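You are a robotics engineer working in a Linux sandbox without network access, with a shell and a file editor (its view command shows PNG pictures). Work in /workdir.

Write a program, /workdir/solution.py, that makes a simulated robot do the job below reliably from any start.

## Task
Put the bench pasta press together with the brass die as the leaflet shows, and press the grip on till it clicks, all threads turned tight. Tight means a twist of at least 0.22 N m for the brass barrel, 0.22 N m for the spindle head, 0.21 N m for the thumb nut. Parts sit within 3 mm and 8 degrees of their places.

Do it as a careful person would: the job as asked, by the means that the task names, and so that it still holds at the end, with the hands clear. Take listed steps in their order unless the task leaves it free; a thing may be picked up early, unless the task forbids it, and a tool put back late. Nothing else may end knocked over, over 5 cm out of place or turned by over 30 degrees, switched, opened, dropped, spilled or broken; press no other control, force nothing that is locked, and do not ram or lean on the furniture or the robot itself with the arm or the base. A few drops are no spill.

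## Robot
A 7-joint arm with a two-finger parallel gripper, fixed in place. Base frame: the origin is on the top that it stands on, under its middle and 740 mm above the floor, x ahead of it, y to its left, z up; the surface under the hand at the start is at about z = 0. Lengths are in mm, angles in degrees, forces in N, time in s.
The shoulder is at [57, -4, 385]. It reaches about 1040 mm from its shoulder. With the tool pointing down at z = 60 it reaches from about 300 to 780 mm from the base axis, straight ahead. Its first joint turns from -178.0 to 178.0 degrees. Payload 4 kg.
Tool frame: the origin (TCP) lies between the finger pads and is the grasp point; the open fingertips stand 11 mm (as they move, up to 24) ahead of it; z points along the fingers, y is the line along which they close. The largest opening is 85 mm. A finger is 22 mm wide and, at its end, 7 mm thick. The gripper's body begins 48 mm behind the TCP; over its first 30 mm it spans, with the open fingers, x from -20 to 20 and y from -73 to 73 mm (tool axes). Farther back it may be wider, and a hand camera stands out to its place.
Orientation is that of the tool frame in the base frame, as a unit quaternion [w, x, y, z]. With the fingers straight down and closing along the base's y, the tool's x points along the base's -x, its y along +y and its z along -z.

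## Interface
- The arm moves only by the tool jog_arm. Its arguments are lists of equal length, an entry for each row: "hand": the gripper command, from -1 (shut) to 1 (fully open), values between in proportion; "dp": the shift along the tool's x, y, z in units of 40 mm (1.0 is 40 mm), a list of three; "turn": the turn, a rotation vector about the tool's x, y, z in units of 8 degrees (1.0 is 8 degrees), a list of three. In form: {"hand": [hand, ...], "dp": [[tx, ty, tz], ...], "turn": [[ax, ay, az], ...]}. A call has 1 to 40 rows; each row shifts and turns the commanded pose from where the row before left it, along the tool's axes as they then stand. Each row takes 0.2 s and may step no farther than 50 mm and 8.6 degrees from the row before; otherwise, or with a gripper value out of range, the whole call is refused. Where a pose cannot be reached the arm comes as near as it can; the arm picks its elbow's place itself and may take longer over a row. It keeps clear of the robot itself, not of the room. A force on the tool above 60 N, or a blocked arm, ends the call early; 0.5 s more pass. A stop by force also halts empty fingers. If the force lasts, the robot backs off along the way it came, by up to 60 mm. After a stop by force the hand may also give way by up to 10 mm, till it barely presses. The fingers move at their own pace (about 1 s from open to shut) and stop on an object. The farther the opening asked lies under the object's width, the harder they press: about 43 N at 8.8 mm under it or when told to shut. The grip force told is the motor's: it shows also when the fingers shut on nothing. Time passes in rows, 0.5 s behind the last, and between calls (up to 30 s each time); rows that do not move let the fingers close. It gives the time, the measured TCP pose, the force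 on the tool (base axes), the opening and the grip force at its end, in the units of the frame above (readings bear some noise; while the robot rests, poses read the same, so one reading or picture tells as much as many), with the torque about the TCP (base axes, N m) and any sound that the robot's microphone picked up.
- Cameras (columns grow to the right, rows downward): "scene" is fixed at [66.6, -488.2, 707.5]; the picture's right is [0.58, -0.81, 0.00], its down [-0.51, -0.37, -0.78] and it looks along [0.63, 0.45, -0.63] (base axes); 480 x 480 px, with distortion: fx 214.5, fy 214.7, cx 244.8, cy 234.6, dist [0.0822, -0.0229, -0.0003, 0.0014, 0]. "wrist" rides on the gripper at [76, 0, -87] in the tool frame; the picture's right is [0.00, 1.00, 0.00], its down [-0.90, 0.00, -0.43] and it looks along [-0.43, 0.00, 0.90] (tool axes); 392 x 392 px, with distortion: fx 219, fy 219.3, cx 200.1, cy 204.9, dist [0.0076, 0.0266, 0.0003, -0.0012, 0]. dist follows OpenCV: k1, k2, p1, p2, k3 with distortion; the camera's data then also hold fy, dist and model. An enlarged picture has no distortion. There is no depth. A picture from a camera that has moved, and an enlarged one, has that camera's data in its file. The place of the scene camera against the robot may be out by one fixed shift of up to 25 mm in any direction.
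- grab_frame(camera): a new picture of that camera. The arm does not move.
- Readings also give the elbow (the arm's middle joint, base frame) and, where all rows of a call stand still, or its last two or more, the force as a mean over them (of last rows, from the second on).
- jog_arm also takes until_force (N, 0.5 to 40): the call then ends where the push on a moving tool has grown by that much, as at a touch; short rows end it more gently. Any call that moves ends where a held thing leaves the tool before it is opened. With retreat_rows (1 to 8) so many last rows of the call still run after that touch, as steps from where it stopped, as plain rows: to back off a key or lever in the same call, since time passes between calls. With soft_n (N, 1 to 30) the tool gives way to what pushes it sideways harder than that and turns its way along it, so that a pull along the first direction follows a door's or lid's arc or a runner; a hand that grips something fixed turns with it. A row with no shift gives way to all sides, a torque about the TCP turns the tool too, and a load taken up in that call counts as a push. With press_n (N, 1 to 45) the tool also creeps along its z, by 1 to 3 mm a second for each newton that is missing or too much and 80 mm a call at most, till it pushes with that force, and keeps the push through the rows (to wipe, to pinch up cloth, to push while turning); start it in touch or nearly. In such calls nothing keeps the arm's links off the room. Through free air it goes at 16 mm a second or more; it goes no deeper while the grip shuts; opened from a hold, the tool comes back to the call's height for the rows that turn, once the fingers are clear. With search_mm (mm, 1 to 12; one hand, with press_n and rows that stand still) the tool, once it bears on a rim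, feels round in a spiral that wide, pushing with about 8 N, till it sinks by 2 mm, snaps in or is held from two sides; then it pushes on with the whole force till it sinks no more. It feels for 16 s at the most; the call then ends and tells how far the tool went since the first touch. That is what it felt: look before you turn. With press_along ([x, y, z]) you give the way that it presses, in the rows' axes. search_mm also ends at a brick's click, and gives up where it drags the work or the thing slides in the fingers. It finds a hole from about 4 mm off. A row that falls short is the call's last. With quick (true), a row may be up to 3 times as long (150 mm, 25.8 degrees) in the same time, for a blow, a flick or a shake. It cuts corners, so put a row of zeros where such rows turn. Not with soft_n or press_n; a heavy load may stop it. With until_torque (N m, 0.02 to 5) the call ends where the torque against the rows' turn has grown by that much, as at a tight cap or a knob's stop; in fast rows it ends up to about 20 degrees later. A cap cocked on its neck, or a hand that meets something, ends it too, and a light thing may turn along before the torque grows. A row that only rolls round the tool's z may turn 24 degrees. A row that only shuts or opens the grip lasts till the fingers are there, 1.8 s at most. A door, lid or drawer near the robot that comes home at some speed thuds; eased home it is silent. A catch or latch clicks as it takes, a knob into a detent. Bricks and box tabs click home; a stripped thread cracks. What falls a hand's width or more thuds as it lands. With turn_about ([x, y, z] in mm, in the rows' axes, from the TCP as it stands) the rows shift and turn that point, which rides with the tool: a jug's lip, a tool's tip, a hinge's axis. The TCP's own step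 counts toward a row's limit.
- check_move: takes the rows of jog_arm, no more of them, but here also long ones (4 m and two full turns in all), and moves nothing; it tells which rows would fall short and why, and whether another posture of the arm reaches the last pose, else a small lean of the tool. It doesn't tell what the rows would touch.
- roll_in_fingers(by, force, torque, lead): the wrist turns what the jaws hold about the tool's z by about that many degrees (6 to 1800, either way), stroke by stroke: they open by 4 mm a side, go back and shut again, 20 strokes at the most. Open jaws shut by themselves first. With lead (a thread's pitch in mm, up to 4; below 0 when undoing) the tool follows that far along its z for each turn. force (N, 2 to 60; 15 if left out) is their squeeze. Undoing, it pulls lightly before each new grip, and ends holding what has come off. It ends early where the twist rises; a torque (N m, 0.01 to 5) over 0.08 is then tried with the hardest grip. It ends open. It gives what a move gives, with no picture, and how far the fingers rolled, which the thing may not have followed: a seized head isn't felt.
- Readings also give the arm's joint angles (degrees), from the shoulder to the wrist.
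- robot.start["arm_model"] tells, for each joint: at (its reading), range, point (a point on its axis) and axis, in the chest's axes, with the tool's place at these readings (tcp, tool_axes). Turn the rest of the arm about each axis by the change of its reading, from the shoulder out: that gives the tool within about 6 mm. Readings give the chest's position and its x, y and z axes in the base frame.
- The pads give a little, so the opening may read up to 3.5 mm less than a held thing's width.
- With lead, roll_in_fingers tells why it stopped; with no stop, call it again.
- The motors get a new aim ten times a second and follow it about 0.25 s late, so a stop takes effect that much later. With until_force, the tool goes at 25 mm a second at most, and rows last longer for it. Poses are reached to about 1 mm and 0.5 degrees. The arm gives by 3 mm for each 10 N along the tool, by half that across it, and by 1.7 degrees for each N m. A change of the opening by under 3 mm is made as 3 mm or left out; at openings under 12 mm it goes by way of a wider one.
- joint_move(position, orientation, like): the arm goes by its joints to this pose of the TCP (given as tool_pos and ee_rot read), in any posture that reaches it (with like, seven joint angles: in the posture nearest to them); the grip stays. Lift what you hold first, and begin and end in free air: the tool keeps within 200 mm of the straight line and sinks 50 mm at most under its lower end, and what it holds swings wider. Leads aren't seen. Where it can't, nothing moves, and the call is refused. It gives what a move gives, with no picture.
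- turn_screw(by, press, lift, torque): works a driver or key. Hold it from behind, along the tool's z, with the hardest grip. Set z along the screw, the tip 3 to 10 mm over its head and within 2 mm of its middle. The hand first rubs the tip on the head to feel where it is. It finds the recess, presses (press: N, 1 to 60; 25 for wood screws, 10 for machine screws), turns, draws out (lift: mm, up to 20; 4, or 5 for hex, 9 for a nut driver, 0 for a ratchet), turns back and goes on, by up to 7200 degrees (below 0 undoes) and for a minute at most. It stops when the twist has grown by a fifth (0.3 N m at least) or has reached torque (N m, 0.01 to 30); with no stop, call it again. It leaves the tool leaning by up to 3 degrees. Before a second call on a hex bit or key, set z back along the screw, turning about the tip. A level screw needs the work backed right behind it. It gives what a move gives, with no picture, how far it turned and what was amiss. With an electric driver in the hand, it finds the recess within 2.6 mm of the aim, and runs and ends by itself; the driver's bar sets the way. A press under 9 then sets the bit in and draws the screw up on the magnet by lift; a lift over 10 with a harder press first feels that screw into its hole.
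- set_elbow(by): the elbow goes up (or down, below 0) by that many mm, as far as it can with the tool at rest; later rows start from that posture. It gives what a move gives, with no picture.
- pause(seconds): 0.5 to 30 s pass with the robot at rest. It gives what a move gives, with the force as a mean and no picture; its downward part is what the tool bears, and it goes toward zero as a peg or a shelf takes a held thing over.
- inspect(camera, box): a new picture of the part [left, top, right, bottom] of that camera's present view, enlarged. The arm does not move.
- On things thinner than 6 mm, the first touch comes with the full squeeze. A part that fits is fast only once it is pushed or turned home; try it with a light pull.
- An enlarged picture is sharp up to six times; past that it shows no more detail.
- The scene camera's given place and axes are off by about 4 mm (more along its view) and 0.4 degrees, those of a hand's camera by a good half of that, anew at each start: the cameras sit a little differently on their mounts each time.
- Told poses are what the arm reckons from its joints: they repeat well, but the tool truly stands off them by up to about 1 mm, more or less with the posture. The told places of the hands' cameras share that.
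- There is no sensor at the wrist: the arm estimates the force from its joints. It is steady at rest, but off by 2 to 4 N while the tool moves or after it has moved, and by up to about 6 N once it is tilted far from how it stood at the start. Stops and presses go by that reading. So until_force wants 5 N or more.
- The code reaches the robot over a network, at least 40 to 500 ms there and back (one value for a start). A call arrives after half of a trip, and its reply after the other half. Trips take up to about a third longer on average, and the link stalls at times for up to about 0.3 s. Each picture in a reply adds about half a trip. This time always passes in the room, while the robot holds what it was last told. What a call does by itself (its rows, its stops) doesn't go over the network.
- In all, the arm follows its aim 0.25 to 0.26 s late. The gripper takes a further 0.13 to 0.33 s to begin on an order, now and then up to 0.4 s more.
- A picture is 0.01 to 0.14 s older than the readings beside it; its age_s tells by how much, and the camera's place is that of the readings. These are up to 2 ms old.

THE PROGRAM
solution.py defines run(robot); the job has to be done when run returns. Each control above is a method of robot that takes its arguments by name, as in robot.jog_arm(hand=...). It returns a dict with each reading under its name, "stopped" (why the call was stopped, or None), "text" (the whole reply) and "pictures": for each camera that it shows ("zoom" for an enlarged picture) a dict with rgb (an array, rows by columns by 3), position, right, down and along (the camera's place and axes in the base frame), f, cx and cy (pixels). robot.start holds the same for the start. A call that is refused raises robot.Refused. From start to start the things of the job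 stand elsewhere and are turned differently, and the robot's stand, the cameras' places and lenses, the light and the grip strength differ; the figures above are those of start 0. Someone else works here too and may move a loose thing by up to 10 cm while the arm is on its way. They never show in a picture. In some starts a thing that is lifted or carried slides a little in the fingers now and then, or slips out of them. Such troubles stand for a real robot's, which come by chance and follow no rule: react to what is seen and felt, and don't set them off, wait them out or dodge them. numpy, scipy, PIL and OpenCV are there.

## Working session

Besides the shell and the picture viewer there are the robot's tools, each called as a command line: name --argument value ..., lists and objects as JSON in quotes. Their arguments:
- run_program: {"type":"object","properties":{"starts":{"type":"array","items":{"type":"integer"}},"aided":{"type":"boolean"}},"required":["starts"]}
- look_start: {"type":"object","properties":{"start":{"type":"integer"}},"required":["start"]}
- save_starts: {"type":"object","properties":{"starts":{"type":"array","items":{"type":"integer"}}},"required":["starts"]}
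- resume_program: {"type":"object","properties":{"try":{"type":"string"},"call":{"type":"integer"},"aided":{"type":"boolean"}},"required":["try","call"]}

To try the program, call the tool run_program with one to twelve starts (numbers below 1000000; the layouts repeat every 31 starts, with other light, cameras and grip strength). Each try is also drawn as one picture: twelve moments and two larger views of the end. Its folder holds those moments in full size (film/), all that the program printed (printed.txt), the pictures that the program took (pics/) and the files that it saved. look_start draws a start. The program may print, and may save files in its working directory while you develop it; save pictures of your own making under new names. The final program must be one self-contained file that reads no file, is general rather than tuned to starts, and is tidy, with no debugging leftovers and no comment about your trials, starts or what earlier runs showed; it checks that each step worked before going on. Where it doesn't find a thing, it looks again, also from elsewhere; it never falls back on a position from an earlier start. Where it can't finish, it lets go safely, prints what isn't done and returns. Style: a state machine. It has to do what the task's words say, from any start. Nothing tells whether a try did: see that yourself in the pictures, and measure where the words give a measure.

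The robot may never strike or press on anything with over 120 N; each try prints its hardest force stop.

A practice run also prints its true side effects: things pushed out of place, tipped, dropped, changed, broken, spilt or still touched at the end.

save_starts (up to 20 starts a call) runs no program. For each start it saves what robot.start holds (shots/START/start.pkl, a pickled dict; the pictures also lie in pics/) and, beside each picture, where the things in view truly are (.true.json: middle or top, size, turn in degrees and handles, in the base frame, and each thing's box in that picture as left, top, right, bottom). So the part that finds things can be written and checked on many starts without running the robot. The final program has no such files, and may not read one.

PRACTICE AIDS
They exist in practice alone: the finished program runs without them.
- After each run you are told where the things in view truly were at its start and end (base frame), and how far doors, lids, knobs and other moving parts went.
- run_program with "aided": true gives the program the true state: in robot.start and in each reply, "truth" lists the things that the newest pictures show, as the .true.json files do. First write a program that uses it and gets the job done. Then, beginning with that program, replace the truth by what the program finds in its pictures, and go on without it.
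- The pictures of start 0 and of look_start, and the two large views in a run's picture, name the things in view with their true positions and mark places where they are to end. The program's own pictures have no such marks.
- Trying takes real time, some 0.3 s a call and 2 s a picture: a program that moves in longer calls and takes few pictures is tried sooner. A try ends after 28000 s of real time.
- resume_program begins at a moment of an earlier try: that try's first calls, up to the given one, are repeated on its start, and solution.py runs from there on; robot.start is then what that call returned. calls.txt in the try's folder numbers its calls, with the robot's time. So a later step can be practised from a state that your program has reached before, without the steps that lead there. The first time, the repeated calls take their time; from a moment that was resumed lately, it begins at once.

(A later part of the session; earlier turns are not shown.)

```bash
cd /workdir; cat src/70_job.py
```

```text
# ---------------------------------------------------------------- moving, looking and handling

HOVER = 12.0
STROKE = 170.0
HEAD_OVERRUN = 15.5


class Worker:
    """The arm at the bench: what the states of the job do with it."""

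    def __init__(self, robot):
        self.arm, self.bench = Arm(robot), Bench()
        self.model = self.arm.model
        self.held, self.held_width = None, 0.0

    # ---- moving

    def router(self):
        return Router(self.model, self.bench.things(), round(self.arm.opening), self.held)

    def try_travel(self, postures, costs):
        """Goes to the cheapest of some postures to which a way is free; gives its index, or None."""
        router = self.router()
        for k in np.argsort(costs)[:8]:
            for _ in range(3):
                stops = np.isfinite(costs[k]) and router.route(self.arm.joints, postures[k])
                if not stops:
                    break
                if self.arm.follow(stops):
                    return k
        return None

    def travel(self, postures, costs):
        index = self.try_travel(postures, costs)
        if index is None:
            self.clear_away()
            raise Setback("there is no free way for the arm")
        return index

    def go_near(self, tool, posture):
        """Goes to a tool pose in a posture like the given one, or else in any; tells whether it found a way."""
        alike, good = self.model.polish(posture[None], tool[None, :3, 3], tool[None, :3, :3], 6)
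        q = np.vstack([alike[good], self.model.postures(tool)[0]])
        costs = np.where(arm_room(self.model, q, self.bench.things()) > 5, np.abs(q - posture).max(1), np.inf)
        return self.try_travel(q, costs) is not None

    def go_above(self, point, wrist):
        """Goes with the tool pointing down to a point, with the last joint at a given angle."""
        q, _ = self.model.postures(pose(point, axes_from(-Z, point)))
        costs = self.model.strain(q)
        q[:, 6] = wrist
        self.travel(q, costs)

    def clear_away(self, far=60.0, **options):
        """Moves the hand, with what it holds, in a straight line into the freest space above or behind it."""
        router, tool = self.router(), self.arm.aim
        ways = [Z, -tool[:3, 2], *(unit(heading(side) + Z * rise) for rise in (2, 0.6, 0.15) for side in range(0, 360, 30))]
        lines = np.array([[pose(way * s) @ tool for s in np.linspace(0, far, 9)[1:]] for way in ways])
        rooms = np.minimum(router.tool_room(lines.reshape(-1, 4, 4)), 12).reshape(len(ways), -1)
        q, good = self.model.polish(np.tile(self.arm.joints, (len(ways), 1)), lines[:, -1, :3, 3], lines[:, -1, :3, :3], 6)
        good &= (self.model.margin(q).min(1) > 2) & (arm_room(self.model, q, router.things) > 5)
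        merits = rooms.min(1) + rooms.mean(1) + 12 * np.array(ways)[:, 2] + 8 * np.minimum(rooms.min(1) + 2, 0) + 100 * good
        return self.arm.glide(lines[np.argmax(merits), -1], 60, **options)

    def back_out(self, opening):
        """Opens the fingers and draws them straight back."""
        self.arm.set_opening(opening)
        self.held = None
        self.arm.glide(self.arm.aim @ pose(-Z * STAND_OFF))

    def lower(self):
        """Lowers the held part straight down till it touches, and lets go of it."""
        self.arm.glide(pose(-Z * self.arm.aim[2, 3]) @ self.arm.aim, 25, until_force=6)
        self.back_out(self.held_width + 16)

    # ---- looking

    def look_at(self, subject, distance, slant, earlier=()):
        """Goes where the camera has a clear sight of a thing, from another side than in the earlier views."""
        tools, misses = viewpoints(subject.middle, distance, slant)
        eyes = tools[:, :3, :3] @ CAMERA_PLACE + tools[:, :3, 3]
        for view in earlier:
            misses += 3 * (unit(eyes - subject.middle) @ unit(view.eye - subject.middle) > 0.92)
        router = self.router()
        free = np.flatnonzero(router.tool_room(tools) > router.ROOM)
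        q, index = self.model.postures(tools[free], (0, -25, 25))
        index = free[index]
        marks = carry(subject.pose, subject.shape.corners[::len(subject.shape.corners) // 25 + 1])
        hiders = self.bench.hiders(subject.shape)
        hidden = cache(lambda eye: 1 - in_sight(marks, np.array(eye), hiders, 6).mean())
        costs = misses[index] + self.model.effort(q, self.arm.joints) + [5 * hidden(tuple(eye)) for eye in eyes[index].round()]
        costs[np.minimum(arm_room(self.model, q, router.things), self_room(self.model, q)) < router.ROOM] = np.inf
        self.travel(q, costs)

    def picture_of(self, thing):
        return self.arm.picture(thing.middle, 1.1 * thing.shape.radius + 12)

    def sweep(self, found, centre=None, radius=np.inf):
        """Looks closely at what could be loose things in the camera's view; `found` has the evidence for those seen so far."""
        bench, view = self.bench, self.arm.picture()
        shapes = [shape for shape in LIES if shape not in bench.mounted]
        known = lambda: [bench.loose[shape] for shape in found if shape in bench.loose]
        points = [point for point in likely_parts(view, bench.standing() + known())
                  if bench.on_table(point) and (centre is None or math.dist(point[:2], centre[:2]) < radius)]
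        for point in points[:14]:
            if view.shows(view.project(point[None]), view.cover(known(), 3))[0]:
                close = self.arm.picture(point, 85)
                close.blocked |= close.cover(bench.standing(), 4)
                thing, result = recognise(close, point, shapes, bench.upset) or (None, None)
                if centre is not None: note('spot',close,[thing or Thing(NUT,pose(point))],result or Fit(None,None))  #D
                log('spot',close.n,point,thing and (thing.shape.name,thing.middle,round(result.score,2),round(result.evidence)))  #D
                if thing and result.evidence > found.get(thing.shape, 0):
                    found[thing.shape] = result.evidence
                    bench.note(thing)
        return view

    def sight_stack(self, view, point, things):
        """The shift that takes a point on some mounted things to where the view shows it; none if the held part hides them."""
        hiders = self.bench.hiders(*(thing.shape for thing in things)) + ([self.in_hand] if self.held else [])
        result = fit(things, [view], pose(point), [2, 2, 0.3, 0, 0, 0], 2, hiders)
        note('stack',view,things,result,result.motion[:3,3])  #D
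        if self.held and (result.length < 150 or result.score < 0.35):
            return np.zeros(3)
        if result.score < 0.3:
            raise Setback(f"the {things[-1].shape.name} doesn't show where it should be")
        return result.motion[:3, 3] * [1, 1, 0]

    def sight_square(self, views):
        """Measures how the spindle head is turned, from its square."""
        head, tries = self.bench.mounted[HEAD], []
        head = head.moved(pose(self.sight_stack(views[-1], carry(head.pose, SQUARE.middle), [head])))
        for yaw in range(0, 90, 10):
            square = Thing(SQUARE, pose(head.place, turn(Z, yaw)))
            result = fit([square], views, pose(square.middle), [0.4, 0.4, 0.4, 0, 0, 5], 0.7, [head])
            tries.append((result.score, bearing(square.moved(result.motion).pose[:3, 0])))
        log('square',np.round(np.array(tries)*[100,1]).astype(int).tolist(),'stand',round(bearing(self.bench.stand.pose[:3,0]),1))  #D
        self.bench.mounted[HEAD].pose[:3, :3] = turn(Z, max(tries)[1])

    # ---- handling

    @property
    def in_hand(self):
        return self.held.moved(self.arm.tool)

    @property
    def hold(self):
        return Hold(inverse(self.held.pose), self.held_width)

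    def holding(self):
        return -4.5 < self.arm.opening - self.held_width < 3

    def measure_held(self, view=None):
        """Measures how the held part sits in the fingers."""
        if not self.holding():
            raise Setback(f"the {self.held.shape.name} has left the fingers")
        tool, part = self.arm.tool, self.in_hand
        view, pads = view or self.picture_of(part), tool @ pose(Z * (fingertip(self.held_width) - 8))
        seen, result = measure_between_pads(part, view, pads, self.bench.hiders())
        note('held',view,[seen],result,measure_between_pads.tries,np.array(gap(pads, seen.pose @ inverse(part.pose) @ pads)),seen.place)  #D
        if result.score > 0.35:
            self.held = seen.moved(inverse(tool))
        elif result.length > 4 * part.shape.radius:
            raise Setback(f"the {part.shape.name} doesn't show in the fingers")

    def bring_over(self, goal_sets, rise):
        """Brings the held part to a height over the best of some poses; gives the Reach for that pose, or None."""
        planner = Planner(self.model, self.bench.things())
        for goals in goal_sets:
            reach = planner.set_down(self.hold, goals, self.arm.joints)
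            if reach and self.go_near(pose(Z * rise) @ reach.tool, reach.posture):
                return reach
        return None

    def surround(self, part, wrist):
        """Puts the open fingers round a threaded part from above, with the last joint near an angle; gives their pose."""
        arm, hold = self.arm, STEP_OF[part.shape].thread.hold
        arm.set_opening(hold.width + 16)
        tools = np.array([part.pose @ hold.spun(angle).tool for angle in range(0, 360, 30)])
        q, index = self.model.postures(pose(Z * (part.shape.height + 55 - hold.tool[2, 3])) @ tools)
        grasp = tools[index[self.travel(q, self.model.strain(q) + np.abs(q[:, 6] - wrist) / 30)]]
        grasp = pose(self.sight_stack(self.picture_of(part), part.middle, [part])) @ grasp
        if arm.glide(grasp, 25, until_force=12):
            raise Setback(f"the fingers met something on their way round the {part.shape.name}")
        return grasp

    def screw(self, part, back=0.0):
        """Turns a threaded part, first back by an angle, then on till the twist has stopped two strokes in a row."""
        arm, step = self.arm, STEP_OF[part.shape]
        thread = step.thread
        grasp = self.surround(part, STROKE / 2 - back)
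        if back > 3:
            grasp = grasp @ pose(axes=turn(Z, -back))
            arm.set_opening(thread.hold.width - 12)
            arm.glide(grasp)
            arm.set_opening(thread.hold.width + 16)
        posture, lowest, stops = arm.joints, step.home + thread.hold.tool[2, 3], 0
        for _ in range(math.ceil((step.rest - step.home) / thread.lead * 360 / STROKE) + 8):
            stops = stops + 1 if arm.stroke(STROKE, lead=thread.lead, torque=thread.torque) else 0
            if stops == 2:
                break
            grasp[2, 3] = np.clip(arm.tool[2, 3], lowest, max(lowest, grasp[2, 3]))
            arm.rewind(grasp, posture)
        arm.glide(pose(Z * (part.shape.height + 55 - thread.hold.tool[2, 3])) @ arm.aim)
        return stops == 2


# ---------------------------------------------------------------- the job

class State(Enum):
    FIND_STAND = auto()
    CALIBRATE = auto()
    SURVEY = auto()
    LOCATE = auto()
    TAKE = auto()
    NUDGE = auto()
    PARK = auto()
    MOUNT = auto()
    CHECK = auto()
    FASTEN = auto()
    PRESS = auto()
    RECOVER = auto()
    FINISH = auto()
    GIVE_UP = auto()
    DONE = auto()


class Job(Worker):
    """The state machine: each state has a method of its name that does the work and gives the next state."""

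    PATIENCE = 14

    def __init__(self, robot):
        super().__init__(robot)
        self.calibrated = False
        self.checked = True
        self.secured = set()
        self.failed_grasps, self.failed_holds = [], []
        self.last_seen = None
        self.setbacks, self.trouble = Counter(), ""

    def run(self):
        state = State.FIND_STAND
        while state is not State.DONE:
            log('=====',state.name,len(self.bench.mounted),'t',self.arm.reading['t'],'call',COUNT[0]); checkpoint(self,state)  #D
            try:
                state = getattr(self, state.name.lower())()
            except Setback as setback:
                log('SETBACK',setback); print(round(self.arm.reading['t']),COUNT[0],state.name,setback)  #D
                state = self.detour(State.RECOVER, str(setback))

    @property
    def detours(self):
        """How often the present step has not gone the straight way."""
        return self.setbacks[len(self.secured)]

    def detour(self, state, trouble):
        """Takes down a trouble; gives the state that deals with it, unless the present step has had too many."""
        self.trouble = trouble
        self.setbacks[len(self.secured)] += 1
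        return state if self.detours <= self.PATIENCE else State.GIVE_UP

    @property
    def step(self):
        """The step whose part goes on next."""
        return STEPS[len(self.bench.mounted)]

    def next_task(self):
        """The state that carries the job on from how things stand."""
        if STAND not in self.bench.fixtures:
            return State.FIND_STAND
        if not self.calibrated:
            return State.CALIBRATE
        top = self.bench.stack[-1].shape
        if top is not STAND and not self.checked:
            return State.CHECK
        if top is not STAND and top not in self.secured:
            return State.PRESS if top is GRIP else State.FASTEN
        if top is GRIP:
            return State.FINISH
        return State.LOCATE if self.step.shape in self.bench.loose else State.SURVEY

    def presume_mounted(self, part_pose=None):
        """Counts the next part as let go on the press, which has yet to be checked."""
        step = self.step
        height = step.rest if step.thread or step.shape is GRIP else step.home
        seat = self.bench.seats(step.shape, height)[0][0]
        self.bench.loose.pop(step.shape, None)
        self.bench.mounted[step.shape] = Thing(step.shape, seat if part_pose is None else pose(seat[:3, 3], part_pose[:3, :3]))
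        self.checked = False

    def find_stand(self):
        """Looks for the stand from where the hand is, then all round from higher up, then from either side."""
        start = self.arm.tool[:3, 3] * [1, 1, 0]
        stations = [(turn(Z, side) @ start + Z * 450, wrist) for side in (0, -35, 35) for wrist in (90, -30, -150)]
        for station in [None, *stations]:
            if station:
                self.go_above(*station)
            for point in likely_stands(self.arm.picture()):
                stand = recognise_stand(self.arm.picture(point, 170), point)
                if stand:
                    self.bench.set_stand(stand)
                    return State.CALIBRATE
        raise Setback("the stand is nowhere to be seen")

    def calibrate(self):
        """Measures the stand, and with it how the camera sits on the hand, from five sides."""
        stand, side, views = self.bench.stand, np.copysign(1, self.arm.joints[6]), []
        for height, wrist in ((470, 135), (470, -15), (170, -15), (170, -135), (170, 105)):
< truncated lines 309-360 >
...e[shape]
        if REST not in bench.fixtures or shape is CRANK:
            rest = recognise_rest(arm.picture(part.middle, 140), part.middle, bench.hiders(REST))
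            bench.fixtures.update({REST: rest} if rest else {})
            if rest: note('rest',SEEN[-1],[rest],Fit(None,None),rest.middle)  #D
        views = [self.picture_of(part)]
        self.look_at(part, 200, 35, views)
        views.append(self.picture_of(part))
        part, result = refine(part, views, bench.hiders(shape, REST))
        for v in views: note('refine',v,[part],result,part.middle,round(angle_between(part.axis,Z)))  #D
        if result.score < 0.42:
            raise Setback(f"the {shape.name} doesn't show in the same place from both sides")
        bench.loose[shape] = part
        return State.TAKE

    def plan_transfer(self, part):
        """How to take a part, and the state to follow: it is laid better first if it can't be mounted well as it lies."""
        bench, shape = self.bench, part.shape
        planner, seats = Planner(self.model, bench.things(shape)), bench.seats(shape, self.step.rest)
        holds = [hold.doubted(self.failed_holds) for hold in holds_on(shape)]
        options = [(State.MOUNT, holds, seats[0], 6.5 + self.detours)]
        options += [(State.MOUNT, holds, goals, 6.5 + self.detours) for goals in seats[1:] if self.detours > 3]
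        options += [(State.PARK, carrying_holds_on(shape), goals, np.inf) for goals in bench.parking(part)]
        options += [(State.MOUNT, holds, goals, np.inf) for goals in seats]
        for then, holds, goals, dearest in options:
            transfer = planner.transfer(part, holds, goals, self.arm.joints, self.failed_grasps)
            if transfer and transfer.cost < dearest:
                return transfer, then
        return None, State.NUDGE

    def take(self):
        """Takes the next part and lifts it clear."""
        arm, bench, shape = self.arm, self.bench, self.step.shape
        part = bench.loose[shape]
        if shape is not CRANK and abs(part.axis[2]) < 0.9:
            part = Thing(shape, pose(part.place, axes_from(part.axis, Z)))
        transfer, then = self.plan_transfer(part)
        if transfer is None:
            return then
        hold, reach = transfer.hold, transfer.take
        log('plan',then.name,round(transfer.cost,1),'w',hold.width,'open',reach.opening,'lean',round(angle_between(reach.tool[:3,2],-Z)),'pitch',round(angle_between(hold.tool[:3,2],-Z)),hold.tool[:3,3],round(hold.cost,1),round(hold.sway,1))  #D
        arm.set_opening(reach.opening)
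        if not self.go_near(reach.tool @ pose(-Z * STAND_OFF), reach.posture):
            self.failed_grasps.append(reach.tool)
            raise Setback(f"there is no free way to the {shape.name}")
        grasp = self.confirm_place(part) @ reach.tool
        arm.glide(grasp @ pose(-Z * STAND_OFF * 0.7))
        arm.glide(grasp, 25, until_force=10)
        self.held_width = hold.width
        if gap(arm.tool, grasp)[0] < 3.5:
            arm.set_opening(hold.width - 12)
        if not self.holding():
            self.failed_grasps.append(grasp)
            self.back_out(reach.opening)
            raise Setback(f"the fingers did not get hold of the {shape.name}")
        self.held = Thing(shape, inverse(hold.tool))
        del bench.loose[shape]
        if self.clear_away(70, until_force=18):
            raise Setback(f"the {shape.name} did not come away")
        self.measure_held()
        return then

    def confirm_place(self, part):
        """Looks at a part once more before the fingers go in; gives the small motion that it is off by."""
        view, hiders = self.picture_of(part), self.bench.hiders(part.shape, REST)
        result = fit([part], [view], pose(part.middle), [1.5, 1.5, 1, 0, 0, 2], 3, hiders)
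        other, other_fit = recognise(view, part.middle, [part.shape], self.bench.upset) or (part, result)
        note('confirm',view,[part.moved(result.motion)],result,carry(result.motion,part.middle)-part.middle,other.middle-part.middle,round(other_fit.score,2))  #D
        moved = math.dist(other.middle, part.middle) > 5 and other_fit.evidence > 1.2 * result.evidence
        if moved or result.score < 0.42 or math.dist(carry(result.motion, part.middle), part.middle) > 5:
            raise Setback(f"the {part.shape.name} has been moved")
        return pose(-Z * result.motion[2, 3]) @ result.motion

    def nudge(self):
        """Pushes a part that can't be taken where it lies a little way into the open."""
        arm, bench, shape = self.arm, self.bench, self.step.shape
        part = bench.loose[shape]
        push = Planner(self.model, bench.things(shape)).push(part, arm.joints)
        log('push',push and (round(push.cost,1),push.shift,round(angle_between(push.tool[:3,2],-Z))))  #D
        arm.set_opening(0)
        if not (push and self.go_near(push.tool @ pose(-Z * STAND_OFF), push.posture)):
            raise Setback(f"the {shape.name} can't be reached")
        if not arm.glide(push.tool, 25, until_force=8):
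            arm.glide(pose(push.shift) @ push.tool, 18, until_force=12)
        bench.loose[shape] = part.moved(pose((arm.tool - push.tool)[:3, 3] * [0.8, 0.8, 0]))
        bench.upset.add(shape)
        self.clear_away()
        arm.set_opening(WIDEST)
        return self.detour(State.LOCATE, f"the {shape.name} can't be reached")

    def park(self):
        """Lays the held part on a free piece of the table; at worst just as it hangs in the fingers."""
        arm, bench, shape = self.arm, self.bench, self.held.shape
        low = max(carry(self.held.pose, shape.corners)[:, 2].max(), fingertip(self.held_width) + 5)
        spot = bench.free_spot(self.in_hand) + Z * low
        hanging = np.array([pose(spot, turn(Z, yaw) @ DOWN) @ self.held.pose for yaw in range(0, 360, 30)])
        reach = self.bring_over([*bench.parking(self.in_hand), hanging], 45)
        if reach is None:
            self.clear_away()
            raise Setback(f"the {shape.name} can't be set down as it is held")
        goal = reach.tool @ self.held.pose
        with suppress(Setback):
            self.measure_held()
        if self.holding() and not arm.glide(pose(Z * 12) @ goal @ self.hold.tool, 25, until_force=10):
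            arm.glide(pose(-Z * 4.5) @ goal @ self.hold.tool, 12, until_force=6)
        if not self.holding():
            raise Setback(f"the {shape.name} has left the fingers")
        bench.loose[shape] = Thing(shape, pose(-Z * 2.5) @ goal)
        bench.upset.add(shape)
        self.back_out(reach.opening)
        return self.detour(State.LOCATE, f"the {shape.name} can't be taken so that it goes on")

    def mount(self):
        """Sets the held part on the press; it is let go only when it has gone all the way on."""
        arm, bench, step = self.arm, self.bench, self.step
        rise = step.entry + HOVER - step.rest
        reach = self.bring_over(bench.seats(step.shape, step.rest), rise)
        if reach is None:
            self.failed_holds.append(self.hold)
            return State.PARK
        seat = reach.tool @ self.held.pose
        mouth = seat[:3, 3] + Z * (step.entry - step.rest)
        below = [bench.mounted[CRANK]] if step.shape is GRIP else bench.stack[-2:]
        for _ in range(3):
            view = arm.picture(mouth + Z * (HOVER / 2 + step.shape.height / 4), max(45, 1.3 * step.shape.radius))
            self.measure_held(view)
            goal = pose(self.sight_stack(view, mouth, below)) @ seat @ self.hold.tool
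            far, wide = gap(arm.tool @ self.held.pose, pose(Z * rise) @ goal @ self.held.pose)
            log('off',round(far,1),round(wide,1))  #D
            if far < 3 and wide < 2.5:
                break
            arm.glide(pose(Z * rise) @ goal, 25, until_force=12)
        arm.heard = ""
        stopped = arm.glide(pose(Z * (rise - HOVER + 4)) @ goal, 25, until_force=10)
        if not stopped:
            arm.glide(pose(-Z * (0 if step.slides_home else 3)) @ goal, 12, until_force=8)
        log('depth',self.in_hand.place[2]-step.rest)  #D
        if self.holding() and self.in_hand.place[2] > step.rest + 2.3:
            arm.jog(np.zeros((4, 6)), press_n=11, search_mm=3, press_along=(-arm.tool[2, :3]).tolist())
            log('depth after search',self.in_hand.place[2]-step.rest)  #D
            if step.slides_home and self.in_hand.place[2] < step.entry - 10:
                arm.glide(pose(Z * (step.rest - self.in_hand.place[2])) @ arm.aim, 25, until_force=8)
        self.measure_held()
        if self.in_hand.place[2] > step.rest + (10 if step.slides_home else 3.2):
            arm.glide(pose(Z * (step.entry + HOVER - self.in_hand.place[2])) @ arm.aim, 30)
            raise Setback(f"the {step.shape.name} did not go on")
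        self.presume_mounted(seat)
        self.back_out(reach.opening)
        return State.CHECK

    def check(self):
        """Looks whether the top part of the press sits in its place."""
        bench, views = self.bench, []
        part = bench.stack[-1]
        shape, step = part.shape, STEP_OF[part.shape]
        for _ in range(3):
            self.look_at(part, 170, 10 if shape is PISTON else 35, views)
            views.append(self.picture_of(part))
            seen, result = measure_mounted(part, views, bench.hiders(shape))
            off, lean = seen.place - part.place, angle_between(seen.axis, Z)
            note('check',views[-1],[seen],result,off,round(lean,1),round(wrap(bearing(seen.pose[:3,0])-bearing(part.pose[:3,0])),1))  #D
            if result.score > 0.4 and np.hypot(*off[:2]) < 3 and -step.rest + step.home - 3 < off[2] < 2.5 and lean < 11:
                if shape is HEAD:
                    self.sight_square([self.arm.picture(carry(part.pose, SQUARE.middle), 22)])
                if shape is CRANK:
                    part.pose[:3, :3] = seen.pose[:3, :3]
                if shape is NUT and NUT in self.secured:
                    self.sight_crank()
                if step.thread is None and shape is not GRIP:
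                    self.secured.add(shape)
                self.checked, self.last_seen = True, None
                self.failed_grasps, self.failed_holds = [], []
                return self.next_task()
        del bench.mounted[shape]
        self.secured.discard(shape)
        bench.upset.add(shape)
        if result.score > 0.5:
            bench.loose[shape], self.checked = seen, True
            return self.detour(State.TAKE, f"the {shape.name} does not sit right")
        self.last_seen = part.middle
        raise Setback(f"the {shape.name} is not on the press")

    def sight_crank(self):
        """Measures which way the crank points now that the nut holds it level."""
        crank = self.bench.mounted[CRANK]
        crank.pose[:3, :3] = axes_from(Z, crank.pose[:3, 0])
        view = self.picture_of(crank)
        result = fit([crank], [view], crank.pose, [1, 1, 0.5, 0, 0, 6], 5, self.bench.hiders(CRANK))
        crank.pose[:3, :3] = result.motion[:3, :3] @ crank.pose[:3, :3]
        note('crank',view,[crank],result,round(wrap(bearing(crank.pose[:3,0])-bearing(self.bench.stand.pose[:3,0])),1))  #D

    def fasten(self):
        """Screws the top part tight. The head ends at a set angle from where it starts, which decides how the crank points."""
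        part, back = self.bench.stack[-1], 0.0
        if part.shape is HEAD:
            back = (bearing(self.bench.stand.pose[:3, 0]) - bearing(part.pose[:3, 0]) + HEAD_OVERRUN + 3) % 90 - 3
            log('preset',back)  #D
        self.checked = False
        if not self.screw(part, back):
            raise Setback(f"the {part.shape.name} did not come tight")
        part.pose[2, 3] = STEP_OF[part.shape].home
        self.secured.add(part.shape)
        return State.CHECK

    def press(self):
        """Presses the grip on with the shut fingers till it clicks, then makes sure that the threads are still tight."""
        arm, grip = self.arm, self.bench.mounted[GRIP]
        clicked = lambda: "snap" in arm.heard or "click" in arm.heard
        self.checked = False
        if not clicked():
            arm.set_opening(0)
            touch = grip.place + Z * (GRIP.height + fingertip(0))
            q, _ = self.model.postures([pose(touch + Z * 30, turn(Z, side) @ DOWN) for side in range(0, 360, 30)])
            self.travel(q, self.model.effort(q, arm.joints))
            above = pose(touch + self.sight_stack(self.picture_of(grip), grip.middle, [grip]) + Z * 8, arm.aim[:3, :3])
            arm.glide(above)
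            if not arm.glide(pose(-Z * 18) @ above, 10, until_force=6):
                raise Setback("the fingers did not meet the grip")
            for push in (12, 20, 28, 36, 45):
                if not clicked():
                    arm.jog(np.zeros((6, 6)), press_n=push)
            if not clicked():
                arm.glide(pose(-Z * 2.5) @ arm.aim, 5)
            arm.glide(pose(Z * 30) @ above, 40)
            if not clicked():
                raise Setback("the grip did not click")
        grip.pose[2, 3] = STEP_OF[GRIP].home
        if not self.screw(self.bench.mounted[NUT]):
            raise Setback("the threads did not come tight again")
        self.secured.add(GRIP)
        return State.CHECK

    def recover(self):
        """Finds out whether the hand still holds its part, and gets it clear of things."""
        arm = self.arm
        arm.call("pause", seconds=2)
        if self.held and not self.holding():
            part, self.held = self.in_hand, None
            self.bench.upset.add(part.shape)
            self.last_seen, self.checked = part.middle, False
            seat = self.bench.seats(part.shape, 0)[0][0]
            if math.dist(part.place[:2], seat[:2, 3]) < 15 and part.place[2] > 80:
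                self.presume_mounted()
            arm.set_opening(self.held_width + 11)
        if self.router().tool_room(arm.tool[None])[0] < (8 if self.held else 20):
            self.clear_away()
        if self.held and self.detours % 3 and self.held_width > 10:
            return State.MOUNT
        if self.held:
            self.failed_holds.append(self.hold)
            return State.PARK
        return self.next_task()

    def finish(self):
        self.clear_away()
        print("The press is together: its threads are tight and the grip has clicked on.")
        return State.DONE

    def give_up(self):
        """Lays down what the hand holds, gets clear, and tells what is not done."""
        trouble = self.trouble
        for lay_down in (self.park, self.park, self.lower):
            with suppress(Setback):
                if self.held and self.holding():
                    lay_down()
        with suppress(Setback):
            self.clear_away()
        missing = [step.shape.name for step in STEPS if step.shape not in self.secured]
        print(f"Not done: {', '.join(missing)}; {trouble}.")
        return State.DONE


def run(robot):
    Job(robot).run()
```

```bash
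cd /workdir; sed -n 300,366p src/70_job.py; cat src/60_plan.py
```

```text
                if stand:
                    self.bench.set_stand(stand)
                    return State.CALIBRATE
        raise Setback("the stand is nowhere to be seen")

    def calibrate(self):
        """Measures the stand, and with it how the camera sits on the hand, from five sides."""
        stand, side, views = self.bench.stand, np.copysign(1, self.arm.joints[6]), []
        for height, wrist in ((470, 135), (470, -15), (170, -15), (170, -135), (170, 105)):
            self.go_above(stand.place + Z * height, side * wrist)
            views.append(self.arm.picture(stand.place + Z * 95, 55 if height < 200 else 70))
        result = fit([stand], views, pose(stand.place + Z * 90), [8, 8, 0, 0, 0, 3], 5, camera_slack=(3, 0.4))
        note('cal',views[-1],[stand.moved(result.motion)],result,result.camera[:3,3],stand.moved(result.motion).place)  #D
        if result.score < 0.4:
            del self.bench.fixtures[STAND]
            raise Setback("what looked like the stand doesn't measure like it")
        self.arm.mount_error = self.arm.mount_error @ result.camera
        self.bench.set_stand(stand.moved(result.motion))
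        self.calibrated = True
        return State.SURVEY

    def survey(self):
        """Looks over the table for the loose things, from more and more places till the next part is found."""
        arm, bench, shape = self.arm, self.bench, self.step.shape
        stand, found = bench.stand, {}
        if self.last_seen is not None:
            self.look_at(Thing(shape, pose(self.last_seen * [1, 1, 0])), 380, 0)
            self.sweep(found, self.last_seen, 300)
        if shape not in found:
            for side in (0, 120, 240):
                q, _ = self.model.postures([pose(stand.place + Z * 470, stand.pose[:3, :3] @ turn(Z, side + 90 + off) @ DOWN)
                                            for off in (-15, 0, 15)])
                self.travel(q, self.model.effort(q, arm.joints))
                if LEAFLET not in bench.fixtures:
                    bench.fixtures[LEAFLET] = recognise_leaflet([arm.picture()], stand)
                    note('leaflet',SEEN[-1],[bench.fixtures[LEAFLET]],Fit(None,None),bench.fixtures[LEAFLET].middle)  #D
                self.sweep(found)
        for x, y in ((0, -60), (-260, -180), (260, -180), (260, 120), (-260, 120), (0, 150), (-450, 0), (450, 0)):
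            if shape not in found:
                bench.upset.add(shape)
                self.look_at(Thing(shape, stand.pose @ pose((x, y, 0))), 380, 25)
                self.sweep(found)
        if shape in found:
            return State.LOCATE
        self.presume_mounted()
        raise Setback(f"the {shape.name} is nowhere on the table")

    def locate(self):
        """Measures the next part and its neighbours where they lie, from above and from one side."""
        arm, bench, shape = self.arm, self.bench, self.step.shape
        part = bench.loose[shape]
        if part.middle[2] > 70:
            self.presume_mounted()
            return State.CHECK
        self.look_at(part, 290, 10)
        found, self.last_seen = {}, part.middle
        self.sweep(found, part.middle, 150)
        if shape not in found:
            del bench.loose[shape]
            raise Setback(f"the {shape.name} is no longer where it was")
        part = bench.loose[shape]
        if REST not in bench.fixtures or shape is CRANK:
            rest = recognise_rest(arm.picture(part.middle, 140), part.middle, bench.hiders(REST))
            bench.fixtures.update({REST: rest} if rest else {})
            if rest: note('rest',SEEN[-1],[rest],Fit(None,None),rest.middle)  #D
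        views = [self.picture_of(part)]
        self.look_at(part, 200, 35, views)
# ---------------------------------------------------------------- planning grasps

STAND_OFF = 55.0
LIFT = 30.0
PUSH = 55.0
DOWN = axes_from(-Z, -X)


@dataclass(eq=False)
class Hold:
    """The tool's pose in a part's frame and the width between the pads; `sway` adds to the cost if the part lies."""

    tool: np.ndarray
    width: float
    cost: float = 0.0
    sway: float = 0.0

    def spun(self, angle):
        return replace(self, tool=pose(axes=turn(Z, angle)) @ self.tool)

    def doubted(self, failed):
        """This hold, dearer for each of some failed holds that leaned alike."""
        return replace(self, cost=self.cost + 1.5 * sum(self.tool[2, :3] @ other.tool[2, :3] > 0.95 for other in failed))

    def level(self, tools, slope):
        """At which tool poses the jaws are level enough to take or leave the part; those on its faces may stand in any way."""
        return (np.abs(tools[:, 2, 1]) < slope) | (abs(self.tool[2, 1]) > 0.9)

    def depths(self, points):
        """How far inside the outline of the pads some points of the part lie."""
        x, _, z = carry(inverse(self.tool), points).T
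        behind = fingertip(self.width) - z
        return np.min([PAD_WIDTH / 2 - np.abs(x), behind, PAD_LENGTH - behind], axis=0)


def hold_at(point, width, bite, pitch=0.0):
    """The hold with a point `bite` behind the fingertips, the tool leaning by `pitch` from the part's axis."""
    axes = turn(Y, pitch) @ DOWN
    return Hold(pose(point - axes[:, 2] * (fingertip(width) - bite), axes), width)


def clear_of_part(shape, holds):
    """Those of some holds of one width in which the hand touches the part with the pads alone."""
    if not holds:
        return []
    part, width = [Thing(shape, pose(Z * 1000))], holds[0].width
    tools = part[0].pose @ np.array([hold.tool for hold in holds])
    knuckles = hand_balls(width)[hand_balls(width)[:, 3] >= 7]
    free = (hand_room(tools, width + 4, part) > 1) & (clearance(place_balls(tools, knuckles), knuckles[:, 3], part) > 4)
    for back in (0, 15, 30):
        free &= hand_room(tools @ pose(-Z * back), min(width + 12, WIDEST), part) > 3
    return [hold for hold, ok in zip(holds, free) if ok]


def round_holds(shape, seats, balance, weight):
    """The sound holds on a round part; a seat is a stretch (low, high, width) that the pads can bear on."""
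    holds = []
    for low, high, width in seats:
        line = np.arange(low + 0.5, high)[:, None] * Z
        for pitch in range(-180, 180, 10):
            for bite in (2, 5, 8, 12, 17):
                found = []
                for height in np.arange(low - 6, high + 7, 2.5):
                    hold = hold_at(Z * height, width, bite, pitch)
                    depths = hold.depths(line)
                    contact = line[depths > 0.5, 2]
                    if len(contact) >= 7 and depths.max() >= 4:
                        hides_seat = angle_between(carry(hold.tool, CAMERA_PLACE), Z) < 18
                        hold.cost = 12 / len(contact) + 3 / depths.max() + 0.3 * hides_seat
                        hold.sway = (weight * (contact.mean() - balance) / len(contact) / 8) ** 2
                        found.append(hold)
                found = clear_of_part(shape, [hold for hold in found if hold.sway < 5])
                if found:
                    holds += dict.fromkeys([min(found, key=lambda hold: hold.cost + hold.sway),
                                            found[0], found[len(found) // 2], found[-1]])
    return holds


def crank_holds():
    """The sound holds across the crank's width, which bear a push best near its hole, and those across its thickness."""
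    flank = np.array([(x, 0, z) for x in range(-15, 100, 2) for z in (1, 3, 5, 7, 9)], float)
    holds = []
    for x in (18, 30, 44, 60, 74):
        for pitch in range(-180, 180, 15):
            for bite in (2, 4, 7):
                hold = hold_at(np.array([x, 0, 5]), 24, bite, pitch)
                area = 4 * np.count_nonzero(hold.depths(flank) >= 0)
                for side, doubt in ((0, 0), (180, 0.3)):
                    holds.append(Hold(hold.tool @ pose(axes=turn(Z, side)), 24, 100 / area + x / 50 + doubt))
    on_faces = [Hold(pose((x, 0, 5), turn(X, roll)) @ hold_at(Z * 0, 10, 2, pitch).spun(side).tool, 10, 1 + x / 50)
                for x in (44, 56, 68) for roll in (-90, 90) for pitch in (0, -20, 20, -40, 40) for side in (0, 180)]
    return clear_of_part(CRANK, holds) + clear_of_part(CRANK, on_faces)


# For each round part: the stretches that the pads can bear on, the height of its centre of weight, and its weight in N.
SEATS = {
    DIE: ([(6, 17.5, 53)], 10, 2.5), BARREL: ([(28, 96, 54.8)], 38, 4), PISTON: ([(20, 42, 18), (2, 19, 47)], 14, 0.6),
    HEAD: ([(17.5, 37.6, 39), (0, 16, 64.8), (38, 66.5, 14)], 24, 4), NUT: ([(7, 19, 27.6)], 12, 0.2),
    GRIP: ([(30, 50, 26.5)], 28, 0.2)}


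@cache
def holds_on(shape):
    """The holds in which a part can be mounted."""
    return crank_holds() if shape is CRANK else round_holds(shape, *SEATS[shape])


@cache
def carrying_holds_on(shape):
    """The holds in which a part can be moved on the table; the crank can also be taken by its pin."""
    if shape is not CRANK:
        return holds_on(shape)
    on_pin = [Hold(pose(X * CRANK_THROW) @ hold_at(Z * 22, 8, bite, pitch).spun(side).tool, 8, 3 + abs(heading(side)[0]))
              for pitch, bite in ((0, 8), (-20, 5), (20, 5), (-40, 2), (40, 2)) for side in range(0, 360, 30)]
    return holds_on(CRANK) + clear_of_part(CRANK, on_pin)


@dataclass
class Reach:
    """A way to take hold of a thing or to let go of it."""

    tool: np.ndarray
    posture: np.ndarray
    opening: float
    cost: float


@dataclass
class Transfer:
    """How a part is taken so that it can be set down again."""

    hold: Hold
    take: Reach
    cost: float


@dataclass
class Push:
    """Where the shut fingers go behind a thing, and the shift with which they push it along."""

    tool: np.ndarray
    posture: np.ndarray
    shift: np.ndarray
    cost: float


def unhandiness(points):
    """How far points on the table lie outside the band that the arm reaches best."""
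    return np.maximum(np.abs(np.hypot(points[..., 0], points[..., 1]) - 520) - 120, 0)


def lean_cost(tools):
    """Nothing for a tool that points down, one for a level one."""
    return (1 + tools[..., 2, 2]) ** 2


class Planner:
    """Chooses grasps and set-downs that the arm can reach among the things about."""

    def __init__(self, model, things):
        self.model, self.things = model, things

    def reaches(self, tools, width, start):
        """For each tool pose the best Reach from a posture, or None; the hand must be free to back out, the arm also to rise."""
        result = [None] * len(tools)
        above_table = lambda at, wide: np.minimum(hand_room(at, wide, []), hand_room(at @ pose(-Z * STAND_OFF), wide, [])) > 3.5
        live = np.flatnonzero(above_table(tools, width))
        room, opening = np.full(len(live), -np.inf), np.zeros(len(live))
        for wide in np.minimum(width + np.array([22, 11]), WIDEST):
            tight = np.flatnonzero(room < 6)
            at = tools[live[tight]]
            free = np.min([hand_room(at @ pose(-Z * STAND_OFF * share), wide, self.things, table=False)
                           for share in (0, 0.3, 0.6, 1)], axis=0)
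            better = above_table(at, wide) & (free > room[tight] + 1)
            room[tight[better]], opening[tight[better]] = free[better], wide
        live, opening, room = live[room > 2], opening[room > 2], room[room > 2]
        q, index = self.model.postures(tools[live])
        if not len(q):
            return result
        at = tools[live][index]
        strain = self.model.strain(q)
        for way in (at @ pose(-Z * STAND_OFF), pose(Z * LIFT) @ at):
            moved, good = self.model.polish(q, way[:, :3, 3], way[:, :3, :3], 3)
            good &= (self.model.margin(moved).min(1) > 4) & (arm_room(self.model, moved, self.things) > 10)
            strain = np.where(good, np.maximum(strain, self.model.strain(moved)), np.inf)
        strain[(arm_room(self.model, q, self.things) < 15) | (self_room(self.model, q) < 30)] = np.inf
        cost = strain + 1.5 * np.maximum(1 - room[index] / 14, 0) ** 2 + 0.3 * (opening[index] < width + 15)
        cost += np.abs(q - start).max(1) / 300
        for k in np.argsort(-cost):
            if np.isfinite(cost[k]):
                result[live[index[k]]] = Reach(at[k], q[k], opening[index[k]], cost[k] + lean_cost(at[k]))
        return result

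    @staticmethod
    def hold_cost(thing, hold):
        return hold.cost + hold.sway * (1 - max(thing.axis[2], 0) ** 2)

    def take(self, thing, hold, start, shunned):
        """The best way to take a thing with a hold, turned round the thing's axis if it is round; or None."""
        spins = [hold] if thing.shape is CRANK else [hold.spun(angle) for angle in range(0, 360, 15)]
        tools = thing.pose @ np.array([spun.tool for spun in spins])
        usable = np.flatnonzero(hold.level(tools, 0.45) & (tools[:, 2, 2] < -0.1))
        found = [(spins[k], reach) for k, reach in zip(usable, self.reaches(tools[usable], hold.width, start)) if reach]
        for _, reach in found:
            alike = [np.linalg.norm(reach.tool[:3, 3] - tool[:3, 3]) < 12 and abs(reach.tool[:3, 1] @ tool[:3, 1]) > 0.9
                     for tool in shunned]
            reach.cost += self.hold_cost(thing, hold) + 3 * reach.tool[2, 1] ** 2 + 2 * sum(alike)
        return min(found, key=lambda entry: entry[1].cost, default=None)

    def set_down(self, hold, goals, start):
        """The best Reach that leaves a held part at one of some poses, or None."""
        tools = goals @ hold.tool
        reaches = self.reaches(tools[hold.level(tools, 0.2)], hold.width, start)
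        return min(filter(None, reaches), key=lambda reach: reach.cost, default=None)

    def transfer(self, thing, holds, goals, start, shunned):
        """The cheapest Transfer found that takes a thing to one of some poses, or None."""
        spins = np.array([pose(axes=turn(Z, angle)) for angle in range(0, 1 if thing.shape is CRANK else 360, 15)])

        def least_lean(poses, hold):
            tools = (poses @ hold.tool).reshape(-1, 4, 4)
            tools = tools[hold.level(tools, 0.45)]
            tools = tools[np.argsort(lean_cost(tools), kind="stable")[:24:3]]
            free = hand_room(tools, min(hold.width + 11, WIDEST), self.things) > 2
            return lean_cost(tools[free]).min(initial=np.inf)

        bounds = [self.hold_cost(thing, hold) + least_lean(thing.pose @ spins, hold) + least_lean(goals, hold) for hold in holds]
        best = None
        for k in np.argsort(bounds):
            if bounds[k] >= (best.cost - 0.7 if best else np.inf):
                break
            taken = self.take(thing, holds[k], start, shunned)
            leave = taken and self.set_down(taken[0], goals, taken[1].posture)
            if leave and (best is None or taken[1].cost + leave.cost < best.cost):
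                best = Transfer(*taken, taken[1].cost + leave.cost)
        return best

    def push(self, thing, start):
        """The best Push with the shut fingers that moves a thing towards open room and easy reach, or None."""
        skin, options = carry(thing.pose, thing.shape.corners), []
        axes = np.array([turn(Z, side) @ turn(Y, lean) @ turn(Z, roll) @ DOWN
                         for lean in (0, 20, 40, 55, 68) for side in range(0, 360 if lean else 90, 30) for roll in (0, 90, 180, 270)])
        balls = hand_balls(0)
        tools = np.array([pose(-R[:, 2] * fingertip(0), R) for R in axes])
        tools[:, 2, 3] += 4 - (place_balls(tools, balls)[..., 2] - balls[:, 3])[:, balls[:, 3] < 6.5].min(1)
        for way in map(heading, range(0, 360, 20)):
            rooms = clearance(skin + np.linspace(0, PUSH, 5)[:, None, None] * way, 0.0, self.things, 70.0)
            gain = (rooms[-1] - rooms[0]) / 20 + (unhandiness(thing.middle) - unhandiness(thing.middle + PUSH * way)) / 30
            if rooms.min() < min(rooms[0], 3) - 1 or gain < 0.1:
                continue
            behind = pose(thing.middle * [1, 1, 0] + way * (((skin - thing.middle) @ way).min() - 16)) @ tools
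            shift = way * (PUSH + 10)
            for motion in (pose(), pose(-Z * STAND_OFF / 2), pose(-Z * STAND_OFF)):
                behind = behind[hand_room(behind @ motion, 0, [thing, *self.things]) > 2.5]
            for share in (0.3, 0.6, 1):
                behind = behind[hand_room(pose(shift * share) @ behind, 0, self.things) > 2.5]
            q, index = self.model.postures(behind)
            if len(q):
                end, good = self.model.polish(q, behind[index, :3, 3] + shift, behind[index, :3, :3])
                good &= (self.model.margin(end).min(1) > 4) & (self_room(self.model, q) > 30)
                good &= np.minimum(arm_room(self.model, q, self.things), arm_room(self.model, end, self.things)) > 15
                costs = self.model.effort(q, start) + lean_cost(behind[index]) - gain
                options += [Push(behind[index[k]], q[k], shift, costs[k]) for k in np.flatnonzero(good)]
        return min(options, key=lambda push: push.cost, default=None)


def viewpoints(point, distance, slant):
    """Tool poses whose camera sees a point clear of the fingers, with how far each is from the distance and slant asked."""
    tools, misses = [], []
    for side in range(0, 360, 30):
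        for lean in (-50, -38, -25, -12, 0, 12, 25, 38, 50):
            for aside in (2, 13, 24):
                for far in (distance, distance + 70, distance + 160):
                    axes = turn(Z, side) @ turn(Y, aside - lean) @ DOWN
                    eye = point + far * turn(Z, side) @ turn(Y, -lean) @ Z
                    tools.append(pose(eye - axes @ CAMERA_PLACE, axes))
                    misses.append(abs(abs(lean) - slant) / 12 + (far - distance) / 80 + abs(aside - 13) / 60)
    return np.array(tools), np.array(misses)
```

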